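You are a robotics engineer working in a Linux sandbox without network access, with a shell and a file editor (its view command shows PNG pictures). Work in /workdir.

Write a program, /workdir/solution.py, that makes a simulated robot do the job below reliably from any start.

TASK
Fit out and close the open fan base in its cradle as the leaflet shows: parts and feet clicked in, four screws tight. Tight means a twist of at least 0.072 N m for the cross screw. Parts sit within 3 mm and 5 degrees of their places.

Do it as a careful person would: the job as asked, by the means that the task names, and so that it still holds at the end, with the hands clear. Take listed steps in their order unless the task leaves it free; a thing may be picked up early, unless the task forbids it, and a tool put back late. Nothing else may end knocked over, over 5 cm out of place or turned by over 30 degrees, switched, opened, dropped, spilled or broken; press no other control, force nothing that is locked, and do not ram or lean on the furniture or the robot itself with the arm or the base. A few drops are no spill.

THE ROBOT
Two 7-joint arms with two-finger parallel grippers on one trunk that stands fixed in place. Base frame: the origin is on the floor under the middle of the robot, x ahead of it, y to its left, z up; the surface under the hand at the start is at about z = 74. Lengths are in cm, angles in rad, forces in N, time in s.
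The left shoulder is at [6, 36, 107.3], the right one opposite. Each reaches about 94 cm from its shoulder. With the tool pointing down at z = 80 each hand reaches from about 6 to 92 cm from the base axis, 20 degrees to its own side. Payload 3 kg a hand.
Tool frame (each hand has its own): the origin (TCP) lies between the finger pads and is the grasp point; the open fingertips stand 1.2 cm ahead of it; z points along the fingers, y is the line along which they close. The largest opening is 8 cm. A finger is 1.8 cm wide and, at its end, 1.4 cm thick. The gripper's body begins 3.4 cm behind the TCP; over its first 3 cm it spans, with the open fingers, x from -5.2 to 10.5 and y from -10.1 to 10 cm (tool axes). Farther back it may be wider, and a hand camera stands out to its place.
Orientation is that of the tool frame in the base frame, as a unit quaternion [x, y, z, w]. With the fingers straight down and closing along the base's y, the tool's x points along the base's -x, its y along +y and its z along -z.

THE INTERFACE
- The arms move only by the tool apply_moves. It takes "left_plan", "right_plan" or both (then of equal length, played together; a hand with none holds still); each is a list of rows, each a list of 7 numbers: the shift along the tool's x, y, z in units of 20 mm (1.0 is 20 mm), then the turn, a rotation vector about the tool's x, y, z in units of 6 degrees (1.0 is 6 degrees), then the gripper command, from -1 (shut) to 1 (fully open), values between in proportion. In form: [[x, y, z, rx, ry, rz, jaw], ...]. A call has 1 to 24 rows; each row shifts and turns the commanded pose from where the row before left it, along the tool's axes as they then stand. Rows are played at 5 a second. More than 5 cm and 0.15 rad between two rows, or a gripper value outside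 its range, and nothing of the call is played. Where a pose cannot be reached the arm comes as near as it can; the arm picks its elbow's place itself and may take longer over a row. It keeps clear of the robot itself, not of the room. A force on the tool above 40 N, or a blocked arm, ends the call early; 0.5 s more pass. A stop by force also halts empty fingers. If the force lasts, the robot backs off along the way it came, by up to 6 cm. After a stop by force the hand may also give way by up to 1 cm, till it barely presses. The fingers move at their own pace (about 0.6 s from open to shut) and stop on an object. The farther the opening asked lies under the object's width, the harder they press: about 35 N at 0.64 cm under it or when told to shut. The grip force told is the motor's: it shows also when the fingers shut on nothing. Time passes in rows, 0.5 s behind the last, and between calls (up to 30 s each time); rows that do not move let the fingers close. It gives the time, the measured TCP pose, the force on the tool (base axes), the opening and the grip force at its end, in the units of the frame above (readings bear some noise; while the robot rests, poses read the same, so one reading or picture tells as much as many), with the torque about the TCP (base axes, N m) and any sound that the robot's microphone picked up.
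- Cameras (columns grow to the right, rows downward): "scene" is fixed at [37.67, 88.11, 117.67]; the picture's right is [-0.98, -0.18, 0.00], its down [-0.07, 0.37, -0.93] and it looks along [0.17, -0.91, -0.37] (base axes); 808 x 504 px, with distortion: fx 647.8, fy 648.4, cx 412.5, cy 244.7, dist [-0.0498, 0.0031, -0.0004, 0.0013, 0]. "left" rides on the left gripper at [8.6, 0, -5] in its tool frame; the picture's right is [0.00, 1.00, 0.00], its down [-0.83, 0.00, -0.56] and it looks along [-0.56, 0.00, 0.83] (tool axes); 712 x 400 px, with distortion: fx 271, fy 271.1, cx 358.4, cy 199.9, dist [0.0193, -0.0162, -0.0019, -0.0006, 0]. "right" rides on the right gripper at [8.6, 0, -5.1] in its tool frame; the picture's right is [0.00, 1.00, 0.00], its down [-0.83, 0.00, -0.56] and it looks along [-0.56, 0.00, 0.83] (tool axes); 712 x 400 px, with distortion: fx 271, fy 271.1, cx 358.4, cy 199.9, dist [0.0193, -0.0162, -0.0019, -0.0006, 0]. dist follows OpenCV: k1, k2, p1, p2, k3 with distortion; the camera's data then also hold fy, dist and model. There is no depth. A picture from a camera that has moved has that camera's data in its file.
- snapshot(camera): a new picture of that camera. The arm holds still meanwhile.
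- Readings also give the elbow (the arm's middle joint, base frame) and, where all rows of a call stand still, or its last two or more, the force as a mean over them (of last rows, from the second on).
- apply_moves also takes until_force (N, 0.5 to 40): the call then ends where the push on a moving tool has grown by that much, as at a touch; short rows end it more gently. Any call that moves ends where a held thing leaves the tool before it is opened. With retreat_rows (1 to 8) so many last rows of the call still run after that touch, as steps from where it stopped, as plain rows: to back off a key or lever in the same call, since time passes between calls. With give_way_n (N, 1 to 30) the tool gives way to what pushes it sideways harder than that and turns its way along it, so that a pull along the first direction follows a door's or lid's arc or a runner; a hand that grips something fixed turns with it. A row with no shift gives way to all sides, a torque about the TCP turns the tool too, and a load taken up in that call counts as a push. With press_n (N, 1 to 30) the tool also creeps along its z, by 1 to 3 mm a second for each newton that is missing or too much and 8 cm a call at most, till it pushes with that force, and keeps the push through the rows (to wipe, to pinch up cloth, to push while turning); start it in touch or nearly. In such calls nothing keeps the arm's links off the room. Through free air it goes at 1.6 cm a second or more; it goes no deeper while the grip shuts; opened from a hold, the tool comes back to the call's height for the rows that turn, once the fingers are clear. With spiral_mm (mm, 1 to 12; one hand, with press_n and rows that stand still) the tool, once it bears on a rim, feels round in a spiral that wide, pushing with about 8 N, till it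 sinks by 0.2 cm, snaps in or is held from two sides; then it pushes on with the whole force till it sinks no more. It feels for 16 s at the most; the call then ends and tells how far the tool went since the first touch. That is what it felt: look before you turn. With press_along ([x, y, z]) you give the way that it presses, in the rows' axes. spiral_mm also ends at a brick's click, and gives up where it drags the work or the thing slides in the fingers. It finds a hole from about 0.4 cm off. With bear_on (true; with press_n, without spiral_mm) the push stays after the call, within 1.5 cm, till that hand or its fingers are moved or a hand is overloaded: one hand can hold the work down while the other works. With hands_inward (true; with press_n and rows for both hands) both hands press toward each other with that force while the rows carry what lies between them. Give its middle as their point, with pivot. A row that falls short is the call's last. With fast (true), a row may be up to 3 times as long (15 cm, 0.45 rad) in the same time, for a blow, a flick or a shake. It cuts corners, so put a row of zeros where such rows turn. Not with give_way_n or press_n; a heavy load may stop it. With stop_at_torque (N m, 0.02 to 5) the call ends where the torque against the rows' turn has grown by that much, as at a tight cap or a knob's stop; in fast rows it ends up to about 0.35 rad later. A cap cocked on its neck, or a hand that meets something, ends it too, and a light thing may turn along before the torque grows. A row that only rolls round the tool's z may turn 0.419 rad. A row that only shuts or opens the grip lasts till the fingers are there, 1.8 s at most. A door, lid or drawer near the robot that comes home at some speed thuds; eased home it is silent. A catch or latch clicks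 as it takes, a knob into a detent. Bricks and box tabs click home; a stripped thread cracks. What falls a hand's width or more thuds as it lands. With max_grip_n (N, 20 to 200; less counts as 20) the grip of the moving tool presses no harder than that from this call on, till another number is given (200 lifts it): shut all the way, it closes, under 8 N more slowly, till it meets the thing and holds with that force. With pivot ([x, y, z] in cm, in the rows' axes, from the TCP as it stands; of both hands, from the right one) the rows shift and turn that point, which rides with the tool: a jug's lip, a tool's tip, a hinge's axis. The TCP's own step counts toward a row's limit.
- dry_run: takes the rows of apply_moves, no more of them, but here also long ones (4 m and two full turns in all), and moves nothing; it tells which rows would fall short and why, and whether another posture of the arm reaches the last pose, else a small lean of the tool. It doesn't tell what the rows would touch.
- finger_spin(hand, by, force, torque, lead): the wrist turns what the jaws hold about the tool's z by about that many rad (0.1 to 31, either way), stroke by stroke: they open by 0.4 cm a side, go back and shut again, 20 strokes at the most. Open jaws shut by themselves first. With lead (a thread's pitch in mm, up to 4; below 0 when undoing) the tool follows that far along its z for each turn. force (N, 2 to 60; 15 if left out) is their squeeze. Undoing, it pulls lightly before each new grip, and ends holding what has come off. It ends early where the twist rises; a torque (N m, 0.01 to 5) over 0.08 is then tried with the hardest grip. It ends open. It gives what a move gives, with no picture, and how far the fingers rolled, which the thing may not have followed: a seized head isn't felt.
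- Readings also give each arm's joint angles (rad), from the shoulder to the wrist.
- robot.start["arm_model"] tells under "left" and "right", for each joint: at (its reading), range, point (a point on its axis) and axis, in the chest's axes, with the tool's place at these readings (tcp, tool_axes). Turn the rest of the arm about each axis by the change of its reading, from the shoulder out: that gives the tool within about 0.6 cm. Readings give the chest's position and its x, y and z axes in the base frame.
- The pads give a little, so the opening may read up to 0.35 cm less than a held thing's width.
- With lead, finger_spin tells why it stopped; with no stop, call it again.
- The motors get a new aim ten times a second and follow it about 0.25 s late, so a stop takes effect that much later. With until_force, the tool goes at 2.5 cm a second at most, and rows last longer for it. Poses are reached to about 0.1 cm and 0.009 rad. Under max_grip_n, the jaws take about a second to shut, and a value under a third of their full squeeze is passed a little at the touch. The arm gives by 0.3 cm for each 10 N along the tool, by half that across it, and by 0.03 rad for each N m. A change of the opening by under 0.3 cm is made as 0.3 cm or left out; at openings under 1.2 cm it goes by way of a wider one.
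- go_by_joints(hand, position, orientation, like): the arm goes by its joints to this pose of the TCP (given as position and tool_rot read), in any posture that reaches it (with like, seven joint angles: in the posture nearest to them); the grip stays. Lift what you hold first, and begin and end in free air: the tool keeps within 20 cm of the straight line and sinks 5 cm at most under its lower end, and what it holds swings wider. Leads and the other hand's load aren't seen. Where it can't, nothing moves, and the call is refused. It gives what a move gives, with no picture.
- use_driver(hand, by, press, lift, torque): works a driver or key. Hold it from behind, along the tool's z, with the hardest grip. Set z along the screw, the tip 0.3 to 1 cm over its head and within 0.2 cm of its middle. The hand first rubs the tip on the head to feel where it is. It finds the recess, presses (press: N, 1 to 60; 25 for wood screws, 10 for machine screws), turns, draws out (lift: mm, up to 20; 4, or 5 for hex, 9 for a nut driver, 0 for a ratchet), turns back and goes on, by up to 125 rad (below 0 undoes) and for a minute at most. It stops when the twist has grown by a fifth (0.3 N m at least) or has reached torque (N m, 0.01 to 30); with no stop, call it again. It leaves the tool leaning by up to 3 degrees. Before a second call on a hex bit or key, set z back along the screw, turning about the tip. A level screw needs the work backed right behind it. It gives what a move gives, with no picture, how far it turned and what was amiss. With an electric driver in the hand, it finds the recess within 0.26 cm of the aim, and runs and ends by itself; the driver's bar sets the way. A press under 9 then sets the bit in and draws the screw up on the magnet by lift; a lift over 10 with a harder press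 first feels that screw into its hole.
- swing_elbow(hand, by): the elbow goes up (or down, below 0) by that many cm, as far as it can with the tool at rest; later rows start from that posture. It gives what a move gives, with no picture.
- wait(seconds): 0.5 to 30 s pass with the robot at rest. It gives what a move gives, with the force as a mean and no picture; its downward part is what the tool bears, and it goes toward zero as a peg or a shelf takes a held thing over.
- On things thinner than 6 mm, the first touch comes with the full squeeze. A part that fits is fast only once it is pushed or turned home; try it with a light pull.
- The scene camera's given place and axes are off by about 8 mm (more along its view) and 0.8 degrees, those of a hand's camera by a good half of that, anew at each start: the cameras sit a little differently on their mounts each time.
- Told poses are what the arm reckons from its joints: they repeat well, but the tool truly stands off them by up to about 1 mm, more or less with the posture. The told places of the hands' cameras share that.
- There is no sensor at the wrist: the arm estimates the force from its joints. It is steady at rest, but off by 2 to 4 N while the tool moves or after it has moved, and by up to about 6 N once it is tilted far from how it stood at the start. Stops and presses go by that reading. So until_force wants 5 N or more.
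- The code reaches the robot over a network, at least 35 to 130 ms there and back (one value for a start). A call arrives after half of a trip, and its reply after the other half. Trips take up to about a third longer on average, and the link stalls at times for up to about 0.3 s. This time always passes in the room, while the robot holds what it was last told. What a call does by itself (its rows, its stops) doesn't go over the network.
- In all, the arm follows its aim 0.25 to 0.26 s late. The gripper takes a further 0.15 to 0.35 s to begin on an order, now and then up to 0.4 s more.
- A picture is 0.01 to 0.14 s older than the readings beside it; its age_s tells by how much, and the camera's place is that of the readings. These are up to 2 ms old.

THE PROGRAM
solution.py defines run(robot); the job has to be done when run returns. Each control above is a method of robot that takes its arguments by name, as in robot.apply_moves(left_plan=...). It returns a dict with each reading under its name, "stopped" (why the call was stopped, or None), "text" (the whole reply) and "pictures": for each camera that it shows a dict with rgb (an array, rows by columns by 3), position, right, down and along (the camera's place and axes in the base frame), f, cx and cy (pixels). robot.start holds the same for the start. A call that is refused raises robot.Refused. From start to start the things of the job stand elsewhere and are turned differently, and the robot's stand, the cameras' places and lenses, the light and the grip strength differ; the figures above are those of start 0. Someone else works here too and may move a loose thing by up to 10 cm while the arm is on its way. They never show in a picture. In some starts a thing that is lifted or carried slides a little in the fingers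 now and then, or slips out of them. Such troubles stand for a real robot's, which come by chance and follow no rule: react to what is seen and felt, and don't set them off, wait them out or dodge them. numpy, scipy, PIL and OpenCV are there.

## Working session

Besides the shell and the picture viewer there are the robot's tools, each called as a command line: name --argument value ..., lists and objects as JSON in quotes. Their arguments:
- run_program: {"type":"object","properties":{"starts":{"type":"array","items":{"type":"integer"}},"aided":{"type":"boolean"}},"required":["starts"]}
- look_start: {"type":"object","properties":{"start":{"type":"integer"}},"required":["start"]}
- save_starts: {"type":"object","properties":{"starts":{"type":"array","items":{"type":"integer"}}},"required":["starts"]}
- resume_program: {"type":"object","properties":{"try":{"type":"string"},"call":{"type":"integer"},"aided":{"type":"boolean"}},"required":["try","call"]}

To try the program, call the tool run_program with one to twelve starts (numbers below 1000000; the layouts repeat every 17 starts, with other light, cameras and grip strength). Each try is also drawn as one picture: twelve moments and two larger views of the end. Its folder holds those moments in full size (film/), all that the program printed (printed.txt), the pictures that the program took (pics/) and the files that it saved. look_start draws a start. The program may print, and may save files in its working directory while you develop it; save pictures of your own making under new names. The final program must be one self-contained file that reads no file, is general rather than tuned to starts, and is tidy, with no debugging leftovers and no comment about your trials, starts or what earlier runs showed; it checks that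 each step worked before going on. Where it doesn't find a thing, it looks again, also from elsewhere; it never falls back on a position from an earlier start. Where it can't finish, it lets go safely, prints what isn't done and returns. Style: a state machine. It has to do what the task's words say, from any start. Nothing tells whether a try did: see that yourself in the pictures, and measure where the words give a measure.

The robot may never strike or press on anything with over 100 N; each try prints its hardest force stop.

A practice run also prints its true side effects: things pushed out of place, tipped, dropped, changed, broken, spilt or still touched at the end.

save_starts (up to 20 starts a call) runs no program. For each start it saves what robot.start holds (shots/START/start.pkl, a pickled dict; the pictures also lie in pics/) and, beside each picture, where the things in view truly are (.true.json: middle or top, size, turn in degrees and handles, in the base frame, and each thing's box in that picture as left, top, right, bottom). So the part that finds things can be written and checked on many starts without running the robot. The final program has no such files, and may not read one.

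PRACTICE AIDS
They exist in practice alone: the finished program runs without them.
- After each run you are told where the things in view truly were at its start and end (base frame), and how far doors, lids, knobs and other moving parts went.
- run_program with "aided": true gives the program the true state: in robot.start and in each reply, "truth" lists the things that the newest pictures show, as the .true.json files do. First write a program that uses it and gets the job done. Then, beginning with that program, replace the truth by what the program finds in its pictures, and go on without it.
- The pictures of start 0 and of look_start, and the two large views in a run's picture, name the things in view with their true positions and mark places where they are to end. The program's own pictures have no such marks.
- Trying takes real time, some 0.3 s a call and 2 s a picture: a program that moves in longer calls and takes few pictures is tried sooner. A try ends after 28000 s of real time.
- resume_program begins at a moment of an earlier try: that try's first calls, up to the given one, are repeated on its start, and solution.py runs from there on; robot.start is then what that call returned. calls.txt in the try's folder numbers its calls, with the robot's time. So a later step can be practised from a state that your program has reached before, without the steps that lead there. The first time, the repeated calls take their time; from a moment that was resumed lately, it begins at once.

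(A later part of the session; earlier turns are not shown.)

run_program --starts '[92,93,94,95,96,97]'

```text
start 92: the program ran to its end; ended at 1291 s after 790 calls; force stops 0; side effects: none; picture: runs/053_start92/film.png
truly, at the start (base frame, cm): hanger plate middle [77.2, 1.0, 74.6], turned -88.0 degrees; run capacitor middle [75.5, 26.7, 74.9], turned 119.0 degrees; speed switch middle [43.4, 2.4, 75.0], turned -6.0 degrees; terminal block middle [63.8, 24.7, 74.9], turned 146.0 degrees; cross screw middle [43.0, 10.3, 74.8], turned -16.0 degrees; cross screw middle [71.5, 1.4, 74.9], turned -121.0 degrees; cross screw middle [65.8, -14.6, 74.8], turned -70.0 degrees; cross screw middle [73.8, 4.6, 74.9], turned -105.0 degrees; rubber foot middle [43.4, -11.2, 75.0], turned -78.0 degrees; rubber foot middle [77.3, -19.5, 75.0], turned -82.0 degrees; rubber foot middle [72.7, -6.9, 75.1], turned -107.0 degrees; solder tube middle [61.0, 42.4, 87.2], turned -90.0 degrees; fuse tube middle [61.0, 49.2, 86.2], turned -90.0 degrees; open fan base middle [59.0, 1.0, 77.5], turned -90.0 degrees; red screwdriver middle [71.7, -29.1, 75.5], turned 1.0 degrees; round capacitor middle [61.0, 56.0, 86.9], turned -90.0 degrees
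truly, at the end (base frame, cm): hanger plate middle [59.0, 1.0, 80.3], turned -91.0 degrees; cross screw middle [60.7, -8.4, 79.4], turned -46.0 degrees; cross screw middle [61.7, 11.1, 79.4], turned 172.0 degrees; cross screw middle [56.7, -8.3, 79.4], turned -115.0 degrees; cross screw middle [56.7, 11.3, 79.4], turned -156.0 degrees; rubber foot middle [55.3, -4.4, 80.3], turned -92.0 degrees; rubber foot middle [62.5, -4.5, 80.3], turned -63.0 degrees; rubber foot middle [59.1, 9.3, 80.3], turned -118.0 degrees; checked towel middle [41.1, 69.5, 83.6], its own corners [[27.0, 51.7, 83.6], [55.0, 51.8, 83.6], [54.3, 87.2, 83.6], [27.4, 87.4, 83.6]], 99% lying open; fuse tube middle [61.0, 49.2, 86.2], turned -90.0 degrees; solder tube middle [61.0, 42.4, 87.2], turned -90.0 degrees; round capacitor middle [61.0, 56.0, 86.9], turned -90.0 degrees; oil bottle middle [61.0, 62.8, 89.0], turned -90.0 degrees; copper wire reel middle [61.0, 69.1, 86.0], turned -90.0 degrees; studded end shield middle [55.0, -52.0, 78.1], turned -84.0 degrees; felt ring middle [52.5, -41.5, 74.7], turned -90.0 degrees
Screw 1 is tight at 0.25 N m.
Screw 2 is tight at 0.29 N m.
Screw 3 is tight at 0.29 N m.
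Screw 4 is tight at 0.23 N m.
Done: parts, plate and feet are in and the screws are tight.

start 93: the program ran to its end; ended at 1531 s after 909 calls; force stops 1, the hardest at 47 N; side effects: none; picture: runs/053_start93/film.png
truly, at the start (base frame, cm): hanger plate middle [81.6, -3.9, 74.6], turned -88.0 degrees; run capacitor middle [45.5, 19.7, 74.9], turned 77.0 degrees; speed switch middle [42.8, 5.2, 75.0], turned 90.0 degrees; terminal block middle [81.1, 22.1, 74.9], turned 2.0 degrees; cross screw middle [53.2, -9.5, 74.8], turned -134.0 degrees; cross screw middle [84.3, -4.1, 74.9], turned 137.0 degrees; cross screw middle [52.1, -22.8, 74.8], turned -166.0 degrees; cross screw middle [84.1, -18.9, 74.8], turned 144.0 degrees; rubber foot middle [49.7, -1.2, 75.0], turned 170.0 degrees; rubber foot middle [48.9, -9.1, 75.0], turned 144.0 degrees; rubber foot middle [74.5, -18.5, 75.0], turned 135.0 degrees; open fan base middle [64.0, -4.0, 77.5], turned -90.0 degrees; solder tube middle [66.0, 37.4, 87.2], turned -90.0 degrees; felt ring middle [57.5, -46.5, 74.7], turned -90.0 degrees; red screwdriver middle [70.0, -33.0, 75.5], turned 30.0 degrees; sleeve bush middle [63.5, -46.5, 74.7], turned -90.0 degrees
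truly, at the end (base frame, cm): hanger plate middle [64.0, -3.9, 80.3], turned -90.0 degrees; cross screw middle [61.9, -13.3, 79.4], turned -132.0 degrees; cross screw middle [61.6, 6.2, 79.4], turned -130.0 degrees; cross screw middle [65.9, -13.4, 79.4], turned 88.0 degrees; cross screw middle [66.6, 6.1, 79.4], turned 156.0 degrees; rubber foot middle [64.0, 4.4, 80.3], turned 173.0 degrees; rubber foot middle [60.3, -9.4, 80.3], turned 97.0 degrees; rubber foot middle [67.5, -9.5, 80.3], turned 113.0 degrees; round capacitor middle [66.0, 51.0, 86.9], turned -90.0 degrees; oil bottle middle [66.0, 57.8, 89.0], turned -90.0 degrees; fuse tube middle [66.0, 44.2, 86.2], turned -90.0 degrees; solder tube middle [66.0, 37.4, 87.2], turned -90.0 degrees; copper wire reel middle [66.0, 64.1, 86.0], turned -90.0 degrees; felt ring middle [57.5, -46.5, 74.7], turned -90.0 degrees; studded end shield middle [60.0, -57.0, 78.1], turned -84.0 degrees; sleeve bush middle [63.5, -46.5, 74.7], turned -90.0 degrees
make_room: the screw slipped from the fingers
search: not found: screw
set_screw: the screw slipped from the fingers
Screw 1 is tight at 0.28 N m.
Screw 2 is tight at 0.22 N m.
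Screw 3 is tight at 0.20 N m.
Screw 4 is tight at 0.25 N m.
Done: parts, plate and feet are in and the screws are tight.

start 94: the program ran to its end; ended at 1516 s after 921 calls; force stops 0; side effects: none; picture: runs/053_start94/film.png
truly, at the start (base frame, cm): hanger plate middle [81.5, -4.7, 74.6], turned -87.0 degrees; run capacitor middle [45.4, -10.5, 74.9], turned -88.0 degrees; speed switch middle [47.3, 19.4, 75.0], turned 18.0 degrees; terminal block middle [65.6, 15.0, 74.9], turned -118.0 degrees; cross screw middle [80.1, -14.9, 74.9], turned -49.0 degrees; cross screw middle [53.6, 5.0, 74.8], turned -170.0 degrees; cross screw middle [75.4, -8.5, 74.8], turned 88.0 degrees; cross screw middle [82.2, 5.5, 74.9], turned -13.0 degrees; rubber foot middle [66.8, -18.9, 75.0], turned 3.0 degrees; rubber foot middle [53.9, -22.9, 75.0], turned 73.0 degrees; rubber foot middle [78.5, -8.6, 75.1], turned 76.0 degrees; solder tube middle [66.0, 37.4, 87.2], turned -90.0 degrees; fuse tube middle [66.0, 44.2, 86.2], turned -90.0 degrees; open fan base middle [64.0, -4.0, 77.5], turned -90.0 degrees; red screwdriver middle [67.8, -37.1, 75.5], turned 0.0 degrees; felt ring middle [57.5, -46.5, 74.7], turned -90.0 degrees
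truly, at the end (base frame, cm): hanger plate middle [63.9, -4.0, 80.3], turned -91.0 degrees; cross screw middle [65.7, -13.4, 79.4], turned -87.0 degrees; cross screw middle [61.7, -13.3, 79.4], turned 155.0 degrees; cross screw middle [66.6, 6.1, 79.4], turned 41.0 degrees; cross screw middle [61.6, 6.2, 79.4], turned -52.0 degrees; rubber foot middle [60.2, -9.5, 80.3], turned -115.0 degrees; rubber foot middle [64.0, 4.3, 80.3], turned 59.0 degrees; rubber foot middle [67.4, -9.6, 80.3], turned 93.0 degrees; checked towel middle [46.1, 64.5, 83.6], its own corners [[32.0, 46.7, 83.6], [60.0, 46.8, 83.6], [59.3, 82.2, 83.6], [32.4, 82.4, 83.6]], 99% lying open; round capacitor middle [66.0, 51.0, 86.9], turned -90.0 degrees; oil bottle middle [66.0, 57.8, 89.0], turned -90.0 degrees; fuse tube middle [66.0, 44.2, 86.2], turned -90.0 degrees; solder tube middle [66.0, 37.4, 87.2], turned -90.0 degrees; copper wire reel middle [66.0, 64.1, 86.0], turned -90.0 degrees; felt ring middle [57.5, -46.5, 74.7], turned -90.0 degrees; studded end shield middle [60.0, -57.0, 78.1], turned -84.0 degrees
fit_part: the switch is not where it was
Screw 1 is tight at 0.20 N m.
Screw 2 is tight at 0.20 N m.
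Screw 3 is tight at 0.30 N m.
Screw 4 is tight at 0.23 N m.
Done: parts, plate and feet are in and the screws are tight.

start 95: the program ran to its end; ended at 1278 s after 787 calls; force stops 0; side effects: none; picture: runs/053_start95/film.png
truly, at the start (base frame, cm): hanger plate middle [77.2, 1.0, 74.6], turned -88.0 degrees; run capacitor middle [64.2, 23.0, 74.9], turned -106.0 degrees; speed switch middle [77.8, 18.9, 75.0], turned -48.0 degrees; terminal block middle [82.1, 27.4, 74.9], turned -168.0 degrees; cross screw middle [47.5, 2.1, 74.8], turned 180.0 degrees; cross screw middle [69.2, -15.9, 74.8], turned -40.0 degrees; cross screw middle [68.8, -21.1, 74.8], turned 133.0 degrees; cross screw middle [69.7, 11.4, 74.8], turned 108.0 degrees; rubber foot middle [75.2, -8.9, 75.1], turned 73.0 degrees; rubber foot middle [49.1, -10.0, 75.0], turned -145.0 degrees; rubber foot middle [46.8, -17.9, 75.0], turned -27.0 degrees; solder tube middle [61.0, 42.4, 87.2], turned -90.0 degrees; fuse tube middle [61.0, 49.2, 86.2], turned -90.0 degrees; open fan base middle [59.0, 1.0, 77.5], turned -90.0 degrees; felt ring middle [52.5, -41.5, 74.7], turned -90.0 degrees; red screwdriver middle [64.7, -27.0, 75.5], turned -1.0 degrees
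truly, at the end (base frame, cm): hanger plate middle [58.9, 1.0, 80.3], turned -91.0 degrees; cross screw middle [56.6, 11.3, 79.4], turned 133.0 degrees; cross screw middle [60.7, -8.3, 79.4], turned -68.0 degrees; cross screw middle [56.7, -8.3, 79.4], turned 155.0 degrees; cross screw middle [61.6, 11.2, 79.4], turned 65.0 degrees; rubber foot middle [55.2, -4.4, 80.3], turned 158.0 degrees; rubber foot middle [62.4, -4.5, 80.3], turned -130.0 degrees; rubber foot middle [59.0, 9.3, 80.3], turned -24.0 degrees; solder tube middle [61.0, 42.4, 87.2], turned -90.0 degrees; studded end shield middle [55.0, -52.0, 78.1], turned -84.0 degrees; felt ring middle [52.5, -41.5, 74.7], turned -90.0 degrees; sleeve bush middle [58.5, -41.5, 74.7], turned -90.0 degrees; shaft spacer middle [64.5, -41.5, 74.6], turned -90.0 degrees; wound stator middle [67.5, -52.0, 75.9], turned -95.0 degrees
Screw 1 is tight at 0.20 N m.
Screw 2 is tight at 0.25 N m.
Screw 3 is tight at 0.21 N m.
Screw 4 is tight at 0.21 N m.
fit_foot: the foot slipped from the fingers
Done: parts, plate and feet are in and the screws are tight.

start 96: the program ran to its end; ended at 1468 s after 888 calls; force stops 0; side effects: none; picture: runs/053_start96/film.png
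truly, at the start (base frame, cm): hanger plate middle [82.3, 11.4, 74.6], turned -89.0 degrees; run capacitor middle [49.7, 9.5, 74.9], turned -60.0 degrees; speed switch middle [63.2, 31.8, 75.0], turned 169.0 degrees; terminal block middle [51.3, 30.3, 74.9], turned 113.0 degrees; cross screw middle [76.4, 10.7, 74.9], turned -48.0 degrees; cross screw middle [48.2, -5.0, 74.8], turned 36.0 degrees; cross screw middle [53.8, -9.0, 74.8], turned -122.0 degrees; cross screw middle [87.0, 7.4, 74.9], turned -128.0 degrees; rubber foot middle [63.4, -16.8, 74.9], turned -102.0 degrees; rubber foot middle [79.3, 7.1, 75.1], turned 52.0 degrees; rubber foot middle [81.4, -9.2, 75.0], turned 72.0 degrees; red screwdriver middle [68.9, -22.5, 75.5], turned -20.0 degrees; sleeve bush middle [63.5, -31.5, 74.7], turned -90.0 degrees; felt ring middle [57.5, -31.5, 74.7], turned -90.0 degrees; shaft spacer middle [69.5, -31.5, 74.6], turned -90.0 degrees; solder tube middle [66.0, 52.4, 87.2], turned -90.0 degrees
truly, at the end (base frame, cm): hanger plate middle [64.1, 11.1, 80.3], turned -91.0 degrees; cross screw middle [66.0, 1.8, 79.4], turned -107.0 degrees; cross screw middle [62.0, 1.8, 79.4], turned 30.0 degrees; cross screw middle [61.7, 21.3, 79.4], turned -163.0 degrees; cross screw middle [66.7, 21.3, 79.4], turned -144.0 degrees; rubber foot middle [64.2, 19.4, 80.3], turned 33.0 degrees; rubber foot middle [60.4, 5.6, 80.3], turned 24.0 degrees; rubber foot middle [67.6, 5.6, 80.3], turned 76.0 degrees; solder tube middle [66.0, 52.4, 87.2], turned -90.0 degrees; fuse tube middle [66.0, 59.2, 86.2], turned -90.0 degrees; studded end shield middle [60.0, -42.0, 78.1], turned -84.0 degrees; felt ring middle [57.5, -31.5, 74.7], turned -90.0 degrees; front end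 shield middle [60.0, -72.0, 75.5], turned -98.0 degrees
fit_part: the capacitor is not where it was
Screw 1 is tight at 0.22 N m.
Screw 2 is tight at 0.29 N m.
Screw 3 is tight at 0.28 N m.
Screw 4 is tight at 0.27 N m.
Done: parts, plate and feet are in and the screws are tight.

start 97: the program ran to its end; ended at 1788 s after 1065 calls; force stops 0; side effects: none; picture: runs/053_start97/film.png
truly, at the start (base frame, cm): hanger plate middle [77.2, -4.0, 74.6], turned -88.0 degrees; run capacitor middle [51.4, 13.6, 74.9], turned 24.0 degrees; speed switch middle [46.2, 2.5, 75.0], turned -126.0 degrees; terminal block middle [79.9, 14.8, 74.9], turned -163.0 degrees; cross screw middle [68.4, -12.5, 74.8], turned 21.0 degrees; cross screw middle [69.7, 5.0, 74.8], turned -135.0 degrees; cross screw middle [43.3, -2.2, 74.8], turned -157.0 degrees; cross screw middle [43.4, -17.1, 74.8], turned 133.0 degrees; rubber foot middle [77.8, -4.6, 76.3], turned -148.0 degrees; rubber foot middle [70.8, -9.1, 75.0], turned 176.0 degrees; rubber foot middle [76.6, -24.0, 75.0], turned -130.0 degrees; solder tube middle [61.0, 37.4, 87.2], turned -90.0 degrees; red screwdriver middle [60.0, -37.9, 75.5], turned -13.0 degrees; fuse tube middle [61.0, 44.2, 86.2], turned -90.0 degrees; sleeve bush middle [58.5, -46.5, 74.7], turned -90.0 degrees; shaft spacer middle [64.5, -46.5, 74.6], turned -90.0 degrees
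truly, at the end (base frame, cm): hanger plate middle [59.0, -4.0, 80.3], turned -91.0 degrees; cross screw middle [56.7, -13.3, 79.4], turned 84.0 degrees; cross screw middle [61.7, 6.0, 79.4], turned -172.0 degrees; cross screw middle [56.7, 6.2, 79.4], turned 154.0 degrees; cross screw middle [60.7, -13.4, 79.4], turned 22.0 degrees; rubber foot middle [55.3, -9.4, 80.3], turned -145.0 degrees; rubber foot middle [62.4, -9.6, 80.3], turned 176.0 degrees; rubber foot middle [59.2, 4.3, 80.3], turned -176.0 degrees; checked towel middle [41.1, 64.5, 83.6], its own corners [[27.0, 46.7, 83.6], [55.0, 46.8, 83.6], [54.3, 82.2, 83.6], [27.4, 82.4, 83.6]], 99% lying open; round capacitor middle [61.0, 51.0, 86.9], turned -90.0 degrees; oil bottle middle [61.0, 57.8, 89.0], turned -90.0 degrees; fuse tube middle [61.0, 44.2, 86.2], turned -90.0 degrees; solder tube middle [61.0, 37.4, 87.2], turned -90.0 degrees; copper wire reel middle [61.0, 64.1, 86.0], turned -90.0 degrees; felt ring middle [52.5, -46.5, 74.7], turned -90.0 degrees; studded end shield middle [55.0, -57.0, 78.1], turned -84.0 degrees
set_screw: the fingers met something on their way to the screw
set_screw: the screw slipped from the fingers
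set_screw: the screw slipped from the fingers
Screw 1 is tight at 0.26 N m.
Screw 2 is tight at 0.24 N m.
Screw 3 is tight at 0.20 N m.
Screw 4 is tight at 0.23 N m.
Done: parts, plate and feet are in and the screws are tight.
```

```bash
cd /workdir; head -5 runs/053_start93/calls.txt | cut -c1-250; cut -d' ' -f2- runs/053_start93/calls.txt | sed -E 's/[0-9.]+//g' | sort | uniq -c | sort -rn | head -12 | cut -c1-220; cat dev/p.py; cat dev/q.py
```

```text
1 0.1 s snapshot
2 0.2 s snapshot
3 1.3 s swing_elbow
4 4.8 s apply_moves
5 5.9 s swing_elbow
    719  s apply_moves
    173  s snapshot
     16  s swing_elbow
      1  s go_by_joints
# p.py RUN cols scale n...   (call numbers of snapshots) -> /tmp/a.png
import sys,glob,os,pickle,cv2,numpy as np
d=glob.glob('/workdir/runs/'+sys.argv[1])[0]; cols=int(sys.argv[2]); k=float(sys.argv[3])
L=pickle.load(open(d+'/views.pkl','rb'))
fs=[f for f in sorted(glob.glob(d+'/pics/*.png'),key=lambda f:int(os.path.basename(f).split('_')[0])) if not os.path.basename(f).startswith('000') and 'scene' not in f]
F={l['n']:f for l,f in zip(L,fs)}; ims=[]
for a in sys.argv[4:]:
    n,_,b=a.partition(':'); n=str(min(F,key=lambda k:abs(k-int(n)))); im=cv2.imread(F[int(n)])
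    if b=='c': b='256,130,456,330'
    if b: x0,y0,x1,y1=map(int,b.split(',')); im=im[y0:y1,x0:x1]
    im=cv2.resize(im,None,fx=k,fy=k,interpolation=cv2.INTER_CUBIC if k>1 else cv2.INTER_AREA); cv2.putText(im,n,(3,14),0,.5,(0,255,255),1,cv2.LINE_AA); ims.append(im)
h=max(i.shape[0] for i in ims); w=max(i.shape[1] for i in ims); out=np.zeros((h*-(-len(ims)//cols),w*cols,3),np.uint8)
for j,i in enumerate(ims): out[j//cols*h:j//cols*h+i.shape[0],j%cols*w:j%cols*w+i.shape[1]]=i
cv2.imwrite('/tmp/a.png',out)
# q.py RUN cols scale x0,y0,x1,y1 n...   (runs without recorder)
import cv2,numpy as np,glob,sys
run,cols,k=sys.argv[1],int(sys.argv[2]),float(sys.argv[3]); x0,y0,x1,y1=map(int,sys.argv[4].split(','))
ims=[]
for n in sys.argv[5:]:
    f=glob.glob(f'/workdir/runs/{run}/pics/{int(n):03d}_*.png')[0]
    i=cv2.resize(cv2.imread(f)[y0:y1,x0:x1],None,fx=k,fy=k,interpolation=cv2.INTER_CUBIC)
    cv2.putText(i,f.split('/')[-1][:-4],(3,14),0,.5,(0,0,255),1); ims.append(i)
ims+=[ims[0]*0]*(-len(ims)%cols)
cv2.imwrite('/tmp/a.png',np.vstack([np.hstack(ims[i:i+cols]) for i in range(0,len(ims),cols)]))
```

View /workdir/runs/053_start93/film.png

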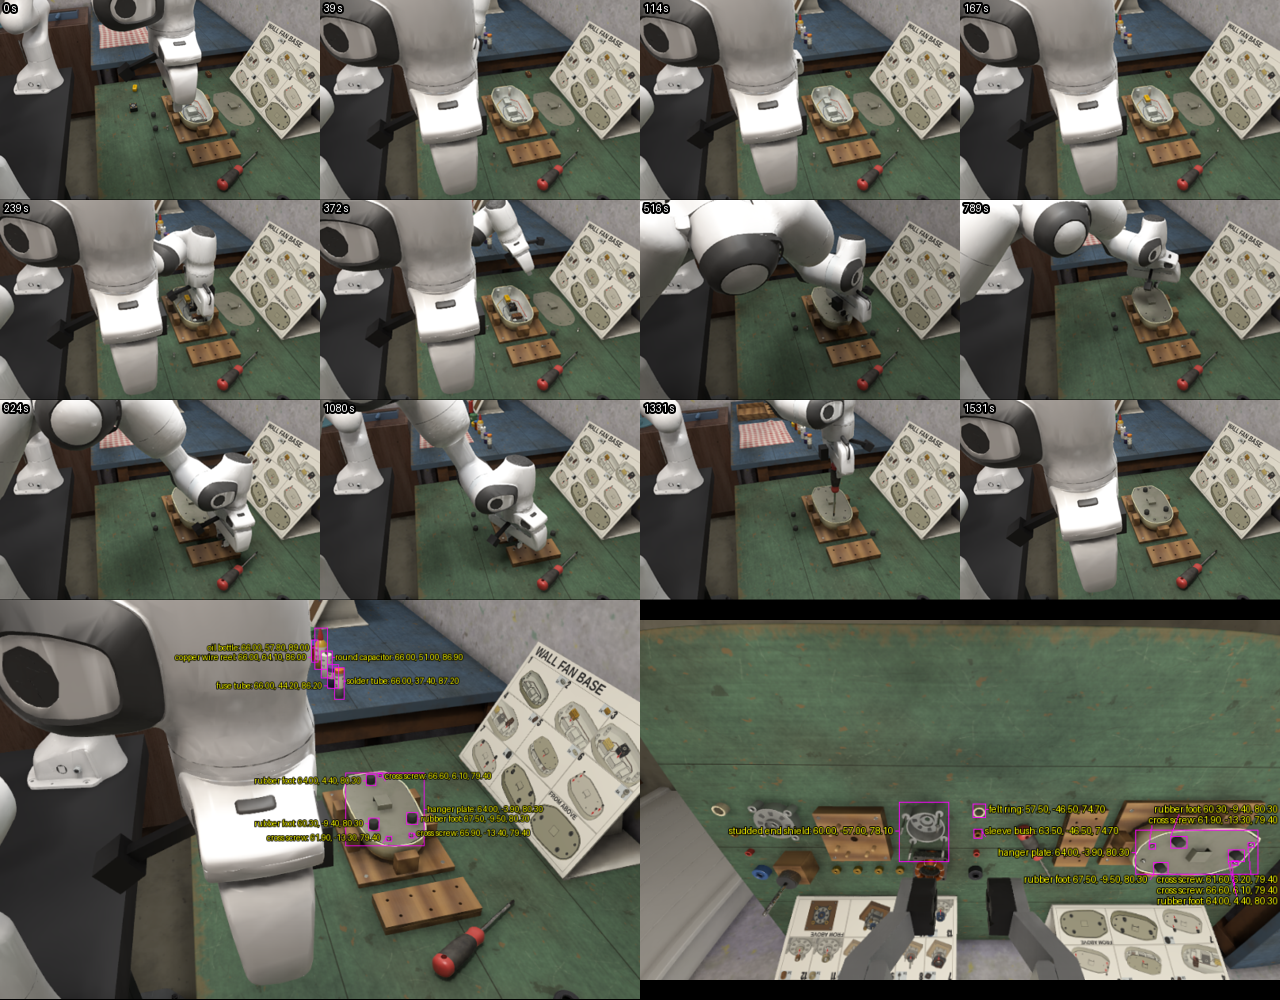

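```bash
cd /workdir && cmp solution.py dev/final_b.py && echo same && wc -l solution.py && ls runs | tail -8
```

```text
same
2194 solution.py
052_start2
052_start5
053_start92
053_start93
053_start94
053_start95
053_start96
053_start97
```

run_program --starts '[98,99,100,101,102,103]'

```text
start 98: the program ran to its end; ended at 1409 s after 869 calls; force stops 0; side effects: none; picture: runs/054_start98/film.png
truly, at the start (base frame, cm): hanger plate middle [76.5, -0.6, 74.6], turned -87.0 degrees; run capacitor middle [78.5, 15.7, 74.9], turned -125.0 degrees; speed switch middle [52.4, 28.3, 75.0], turned 121.0 degrees; terminal block middle [43.8, -0.1, 74.9], turned 52.0 degrees; cross screw middle [46.8, -5.3, 74.8], turned -133.0 degrees; cross screw middle [78.5, -10.1, 74.9], turned 169.0 degrees; cross screw middle [81.1, -7.8, 74.9], turned 144.0 degrees; cross screw middle [48.2, -1.5, 74.8], turned -147.0 degrees; rubber foot middle [77.9, -5.0, 75.1], turned 142.0 degrees; rubber foot middle [50.3, -14.9, 75.0], turned 31.0 degrees; rubber foot middle [46.1, -16.2, 75.0], turned -151.0 degrees; solder tube middle [61.0, 42.4, 87.2], turned -90.0 degrees; fuse tube middle [61.0, 49.2, 86.2], turned -90.0 degrees; sleeve bush middle [58.5, -41.5, 74.7], turned -90.0 degrees; felt ring middle [52.5, -41.5, 74.7], turned -90.0 degrees; red screwdriver middle [72.3, -24.8, 75.5], turned 27.0 degrees
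truly, at the end (base frame, cm): hanger plate middle [59.0, 1.0, 80.3], turned -90.0 degrees; cross screw middle [61.0, -8.4, 79.4], turned 82.0 degrees; cross screw middle [61.6, 11.1, 79.4], turned 126.0 degrees; cross screw middle [56.6, 11.1, 79.4], turned 176.0 degrees; cross screw middle [57.0, -8.4, 79.4], turned -137.0 degrees; rubber foot middle [59.0, 9.3, 80.3], turned -175.0 degrees; rubber foot middle [55.4, -4.5, 80.3], turned 31.0 degrees; rubber foot middle [62.6, -4.5, 80.3], turned -163.0 degrees; checked towel middle [41.1, 69.5, 83.6], its own corners [[27.0, 51.7, 83.6], [55.0, 51.8, 83.6], [54.3, 87.2, 83.6], [27.4, 87.4, 83.6]], 99% lying open; fuse tube middle [61.0, 49.2, 86.2], turned -90.0 degrees; solder tube middle [61.0, 42.4, 87.2], turned -90.0 degrees; round capacitor middle [61.0, 56.0, 86.9], turned -90.0 degrees; oil bottle middle [61.0, 62.8, 89.0], turned -90.0 degrees; studded end shield middle [55.0, -52.0, 78.1], turned -84.0 degrees; copper wire reel middle [61.0, 69.1, 86.0], turned -90.0 degrees; felt ring middle [52.5, -41.5, 74.7], turned -90.0 degrees
tighten: the screwdriver slipped from the fingers
Screw 1 is tight at 0.21 N m.
Screw 2 is tight at 0.24 N m.
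Screw 3 is tight at 0.21 N m.
Screw 4 is tight at 0.23 N m.
Done: parts, plate and feet are in and the screws are tight.

start 99: the program ran to its end; ended at 1330 s after 788 calls; force stops 0; side effects: none; picture: runs/054_start99/film.png
truly, at the start (base frame, cm): hanger plate middle [77.2, 1.0, 74.6], turned -88.0 degrees; run capacitor middle [43.2, 4.0, 74.9], turned -126.0 degrees; speed switch middle [71.0, 22.3, 75.0], turned 174.0 degrees; terminal block middle [63.5, 28.0, 74.9], turned -180.0 degrees; cross screw middle [48.4, 9.5, 74.8], turned -80.0 degrees; cross screw middle [75.1, -21.6, 74.8], turned 124.0 degrees; cross screw middle [79.2, -5.1, 74.9], turned 79.0 degrees; cross screw middle [44.0, -14.3, 74.8], turned -24.0 degrees; rubber foot middle [73.8, -8.6, 75.1], turned 57.0 degrees; rubber foot middle [68.9, -17.0, 75.0], turned -72.0 degrees; rubber foot middle [69.7, -22.1, 75.0], turned 49.0 degrees; red screwdriver middle [62.6, -31.6, 75.5], turned -20.0 degrees; felt ring middle [52.5, -41.5, 74.7], turned -90.0 degrees; solder tube middle [61.0, 42.4, 87.2], turned -90.0 degrees; sleeve bush middle [58.5, -41.5, 74.7], turned -90.0 degrees; shaft spacer middle [64.5, -41.5, 74.6], turned -90.0 degrees
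truly, at the end (base frame, cm): hanger plate middle [59.0, 1.2, 80.3], turned -91.0 degrees; run capacitor middle [59.1, 6.4, 77.9], turned -91.0 degrees; speed switch middle [59.0, 0.7, 78.1], turned 88.0 degrees; terminal block middle [58.8, -4.9, 78.0], turned 88.0 degrees; cross screw middle [61.7, 11.2, 79.4], turned -134.0 degrees; cross screw middle [56.7, -8.2, 79.4], turned 83.0 degrees; cross screw middle [56.7, 11.3, 79.4], turned 37.0 degrees; cross screw middle [60.7, -8.3, 79.4], turned -129.0 degrees; rubber foot middle [55.2, -4.2, 80.3], turned 64.0 degrees; rubber foot middle [59.2, 9.5, 80.3], turned 112.0 degrees; rubber foot middle [62.4, -4.4, 80.3], turned 59.0 degrees; checked towel middle [41.1, 69.5, 83.6], its own corners [[27.1, 51.6, 83.6], [55.0, 51.8, 83.6], [54.4, 87.2, 83.6], [27.4, 87.3, 83.6]], 99% lying open; fuse tube middle [61.0, 49.2, 86.2], turned -90.0 degrees; solder tube middle [61.0, 42.4, 87.2], turned -90.0 degrees; round capacitor middle [61.0, 56.0, 86.9], turned -90.0 degrees; oil bottle middle [61.0, 62.8, 89.0], turned -90.0 degrees
Screw 1 is tight at 0.22 N m.
Screw 2 is tight at 0.23 N m.
Screw 3 is tight at 0.25 N m.
Screw 4 is tight at 0.23 N m.
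Done: parts, plate and feet are in and the screws are tight.

start 100: the program ran to its end; ended at 1794 s after 1073 calls; force stops 0; side effects: none; picture: runs/054_start100/film.png
truly, at the start (base frame, cm): hanger plate middle [76.8, 4.9, 74.6], turned -92.0 degrees; run capacitor middle [42.2, 4.7, 74.9], turned 173.0 degrees; speed switch middle [51.1, 14.5, 75.0], turned -34.0 degrees; terminal block middle [62.0, 22.3, 74.9], turned 167.0 degrees; cross screw middle [44.1, -0.7, 74.8], turned -25.0 degrees; cross screw middle [76.8, -2.0, 74.9], turned -31.0 degrees; cross screw middle [74.6, -6.8, 74.8], turned -17.0 degrees; cross screw middle [74.9, 4.2, 74.9], turned -115.0 degrees; rubber foot middle [79.0, -19.4, 75.0], turned 171.0 degrees; rubber foot middle [68.9, -17.4, 74.9], turned 117.0 degrees; rubber foot middle [44.3, -19.8, 75.0], turned -96.0 degrees; solder tube middle [61.0, 37.4, 87.2], turned -90.0 degrees; open fan base middle [59.0, -4.0, 77.5], turned -90.0 degrees; red screwdriver middle [63.3, -35.1, 75.5], turned -13.0 degrees; fuse tube middle [61.0, 44.2, 86.2], turned -90.0 degrees; shaft spacer middle [64.5, -46.5, 74.6], turned -90.0 degrees
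truly, at the end (base frame, cm): hanger plate middle [58.9, -4.0, 80.3], turned -92.0 degrees; cross screw middle [60.6, -13.4, 79.4], turned -116.0 degrees; cross screw middle [56.6, -13.2, 79.4], turned -96.0 degrees; cross screw middle [61.7, 6.1, 79.4], turned -70.0 degrees; cross screw middle [56.7, 6.3, 79.4], turned 123.0 degrees; rubber foot middle [62.4, -9.6, 80.3], turned 172.0 degrees; rubber foot middle [59.2, 4.3, 80.3], turned 110.0 degrees; rubber foot middle [55.2, -9.4, 80.3], turned -111.0 degrees; checked towel middle [41.1, 64.5, 83.6], its own corners [[27.1, 46.6, 83.6], [55.0, 46.8, 83.6], [54.4, 82.2, 83.6], [27.4, 82.3, 83.6]], 99% lying open; round capacitor middle [61.0, 51.0, 86.9], turned -90.0 degrees; oil bottle middle [61.0, 57.8, 89.0], turned -90.0 degrees; fuse tube middle [61.0, 44.2, 86.2], turned -90.0 degrees; solder tube middle [61.0, 37.4, 87.2], turned -90.0 degrees; copper wire reel middle [61.0, 64.1, 86.0], turned -90.0 degrees; felt ring middle [52.5, -46.5, 74.7], turned -90.0 degrees; studded end shield middle [55.0, -57.0, 78.1], turned -84.0 degrees
make_room: the screw is not where it was
search: not found: screw
make_room: the screw has moved
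make_room: the screw is not where it was
Screw 1 is tight at 0.20 N m.
Screw 2 is tight at 0.25 N m.
Screw 3 is tight at 0.28 N m.
Screw 4 is tight at 0.23 N m.
Done: parts, plate and feet are in and the screws are tight.

start 101: the program ran to its end; ended at 1396 s after 790 calls; force stops 0; side effects: none; picture: runs/054_start101/film.png
truly, at the start (base frame, cm): hanger plate middle [76.7, 3.3, 74.6], turned -91.0 degrees; run capacitor middle [51.9, 24.8, 74.9], turned 10.0 degrees; speed switch middle [67.5, 22.6, 75.0], turned 48.0 degrees; terminal block middle [43.5, 15.7, 74.9], turned 96.0 degrees; cross screw middle [71.8, 6.0, 74.9], turned -174.0 degrees; cross screw middle [48.2, -6.8, 74.8], turned 4.0 degrees; cross screw middle [64.3, -14.4, 74.8], turned -86.0 degrees; cross screw middle [53.1, -13.4, 74.8], turned 157.0 degrees; rubber foot middle [44.8, -22.3, 75.0], turned 135.0 degrees; rubber foot middle [74.5, -0.2, 75.1], turned -134.0 degrees; rubber foot middle [47.9, 6.7, 75.0], turned -154.0 degrees; red screwdriver middle [65.1, -31.1, 75.5], turned -22.0 degrees; solder tube middle [61.0, 42.4, 87.2], turned -90.0 degrees; felt ring middle [52.5, -41.5, 74.7], turned -90.0 degrees; sleeve bush middle [58.5, -41.5, 74.7], turned -90.0 degrees; open fan base middle [59.0, 1.0, 77.5], turned -90.0 degrees
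truly, at the end (base frame, cm): hanger plate middle [58.9, 1.2, 80.3], turned -91.0 degrees; cross screw middle [61.6, 11.2, 79.4], turned 125.0 degrees; cross screw middle [60.7, -8.3, 79.4], turned -110.0 degrees; cross screw middle [56.7, -8.2, 79.4], turned -163.0 degrees; cross screw middle [56.6, 11.3, 79.4], turned 163.0 degrees; rubber foot middle [55.2, -4.3, 80.3], turned 135.0 degrees; rubber foot middle [59.1, 9.5, 80.3], turned -130.0 degrees; rubber foot middle [62.4, -4.4, 80.3], turned -136.0 degrees; checked towel middle [41.1, 69.5, 83.6], its own corners [[27.1, 51.6, 83.6], [55.0, 51.8, 83.6], [54.4, 87.2, 83.6], [27.4, 87.3, 83.6]], 99% lying open; fuse tube middle [61.0, 49.2, 86.2], turned -90.0 degrees; solder tube middle [61.0, 42.4, 87.2], turned -90.0 degrees; round capacitor middle [61.0, 56.0, 86.9], turned -90.0 degrees; oil bottle middle [61.0, 62.8, 89.0], turned -90.0 degrees; studded end shield middle [55.0, -52.0, 78.1], turned -84.0 degrees; copper wire reel middle [61.0, 69.1, 86.0], turned -90.0 degrees; felt ring middle [52.5, -41.5, 74.7], turned -90.0 degrees
Screw 1 is tight at 0.21 N m.
Screw 2 is tight at 0.24 N m.
Screw 3 is tight at 0.20 N m.
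Screw 4 is tight at 0.21 N m.
Done: parts, plate and feet are in and the screws are tight.

start 102: the program ran to its end; ended at 1825 s after 1021 calls; force stops 0; side effects: none; picture: runs/054_start102/film.png
truly, at the start (base frame, cm): hanger plate middle [77.2, 11.0, 74.6], turned -88.0 degrees; run capacitor middle [66.2, 35.2, 74.9], turned 99.0 degrees; speed switch middle [40.8, 10.6, 75.0], turned -137.0 degrees; terminal block middle [46.1, 19.6, 74.9], turned 15.0 degrees; cross screw middle [45.8, -16.2, 74.8], turned -137.0 degrees; cross screw middle [78.0, 11.7, 76.1], turned -107.0 degrees; cross screw middle [44.9, -8.1, 74.8], turned 162.0 degrees; cross screw middle [45.2, 8.5, 74.8], turned -24.0 degrees; rubber foot middle [76.3, 8.2, 75.1], turned 172.0 degrees; rubber foot middle [77.6, -5.3, 75.0], turned 141.0 degrees; rubber foot middle [73.2, -1.6, 75.0], turned 88.0 degrees; solder tube middle [61.0, 52.4, 87.2], turned -90.0 degrees; open fan base middle [59.0, 11.0, 77.5], turned -90.0 degrees; red screwdriver middle [57.7, -23.3, 75.5], turned -18.0 degrees; sleeve bush middle [58.5, -31.5, 74.7], turned -90.0 degrees; felt ring middle [52.5, -31.5, 74.7], turned -90.0 degrees
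truly, at the end (base frame, cm): hanger plate middle [58.9, 10.8, 80.3], turned -91.0 degrees; terminal block middle [58.8, 4.9, 78.0], turned -91.0 degrees; cross screw middle [56.7, 1.5, 79.4], turned -160.0 degrees; cross screw middle [60.7, 1.4, 79.4], turned -123.0 degrees; rubber foot middle [55.2, 5.4, 80.3], turned 99.0 degrees; rubber foot middle [62.4, 5.2, 80.3], turned 2.0 degrees; rubber foot middle [59.1, 19.1, 80.3], turned 89.0 degrees; solder tube middle [61.0, 52.4, 87.2], turned -90.0 degrees; fuse tube middle [61.0, 59.2, 86.2], turned -90.0 degrees; round capacitor middle [61.0, 66.0, 86.9], turned -90.0 degrees; studded end shield middle [55.0, -42.0, 78.1], turned -84.0 degrees; oil bottle middle [61.0, 72.8, 89.0], turned -90.0 degrees; checked towel middle [41.1, 79.5, 83.6], its own corners [[27.0, 61.7, 83.6], [55.0, 61.8, 83.6], [54.3, 97.2, 83.6], [27.4, 97.4, 83.6]], 99% lying open; felt ring middle [52.5, -31.5, 74.7], turned -90.0 degrees; front end shield middle [55.0, -72.0, 75.5], turned -98.0 degrees; copper wire reel middle [61.0, 79.1, 86.0], turned -90.0 degrees
Screw 1 is tight at 0.26 N m.
Screw 2 is tight at 0.23 N m.
Screw 3 is tight at 0.28 N m.
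Screw 4 is tight at 0.21 N m.
fit_foot: the foot slipped from the fingers
fit_foot: the foot slipped from the fingers
Done: parts, plate and feet are in and the screws are tight.

start 103: the program ran to its end; ended at 1479 s after 877 calls; force stops 0; side effects: none; picture: runs/054_start103/film.png
truly, at the start (base frame, cm): hanger plate middle [76.7, -7.1, 74.6], turned -91.0 degrees; run capacitor middle [67.0, 9.8, 74.9], turned -90.0 degrees; speed switch middle [49.8, 14.7, 75.0], turned -2.0 degrees; terminal block middle [44.1, 6.5, 74.9], turned -25.0 degrees; cross screw middle [49.3, -1.3, 74.8], turned 39.0 degrees; cross screw middle [73.3, -26.0, 74.8], turned 65.0 degrees; cross screw middle [81.1, -5.2, 74.9], turned 117.0 degrees; cross screw middle [77.9, -0.9, 74.9], turned -123.0 degrees; rubber foot middle [71.2, -14.5, 75.0], turned -143.0 degrees; rubber foot middle [49.1, -18.1, 74.9], turned 90.0 degrees; rubber foot middle [43.9, -27.0, 75.0], turned -114.0 degrees; solder tube middle [61.0, 32.4, 87.2], turned -90.0 degrees; fuse tube middle [61.0, 39.2, 86.2], turned -90.0 degrees; red screwdriver middle [62.1, -39.4, 75.5], turned 13.0 degrees; round capacitor middle [61.0, 46.0, 86.9], turned -90.0 degrees; felt ring middle [52.5, -51.5, 74.7], turned -90.0 degrees
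truly, at the end (base frame, cm): hanger plate middle [58.9, -9.0, 80.3], turned -91.0 degrees; terminal block middle [58.9, -15.0, 78.0], turned -91.0 degrees; cross screw middle [60.8, -18.4, 79.4], turned -53.0 degrees; cross screw middle [56.8, -18.4, 79.4], turned 8.0 degrees; cross screw middle [56.5, 1.1, 79.4], turned 157.0 degrees; cross screw middle [61.5, 1.1, 79.4], turned 125.0 degrees; rubber foot middle [62.5, -14.6, 80.3], turned 118.0 degrees; rubber foot middle [55.3, -14.5, 80.3], turned 134.0 degrees; rubber foot middle [59.0, -0.7, 80.3], turned -127.0 degrees; checked towel middle [41.1, 59.5, 83.6], its own corners [[27.1, 41.6, 83.6], [55.0, 41.8, 83.6], [54.4, 77.2, 83.6], [27.4, 77.3, 83.6]], 99% lying open; oil bottle middle [61.0, 52.8, 89.0], turned -90.0 degrees; round capacitor middle [61.0, 46.0, 86.9], turned -90.0 degrees; copper wire reel middle [61.0, 59.1, 86.0], turned -90.0 degrees; fuse tube middle [61.0, 39.2, 86.2], turned -90.0 degrees; solder tube middle [61.0, 32.4, 87.2], turned -90.0 degrees; felt ring middle [52.5, -51.5, 74.7], turned -90.0 degrees
Screw 1 is tight at 0.21 N m.
Screw 2 is tight at 0.24 N m.
Screw 3 is tight at 0.21 N m.
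Screw 4 is tight at 0.23 N m.
Done: parts, plate and feet are in and the screws are tight.
```

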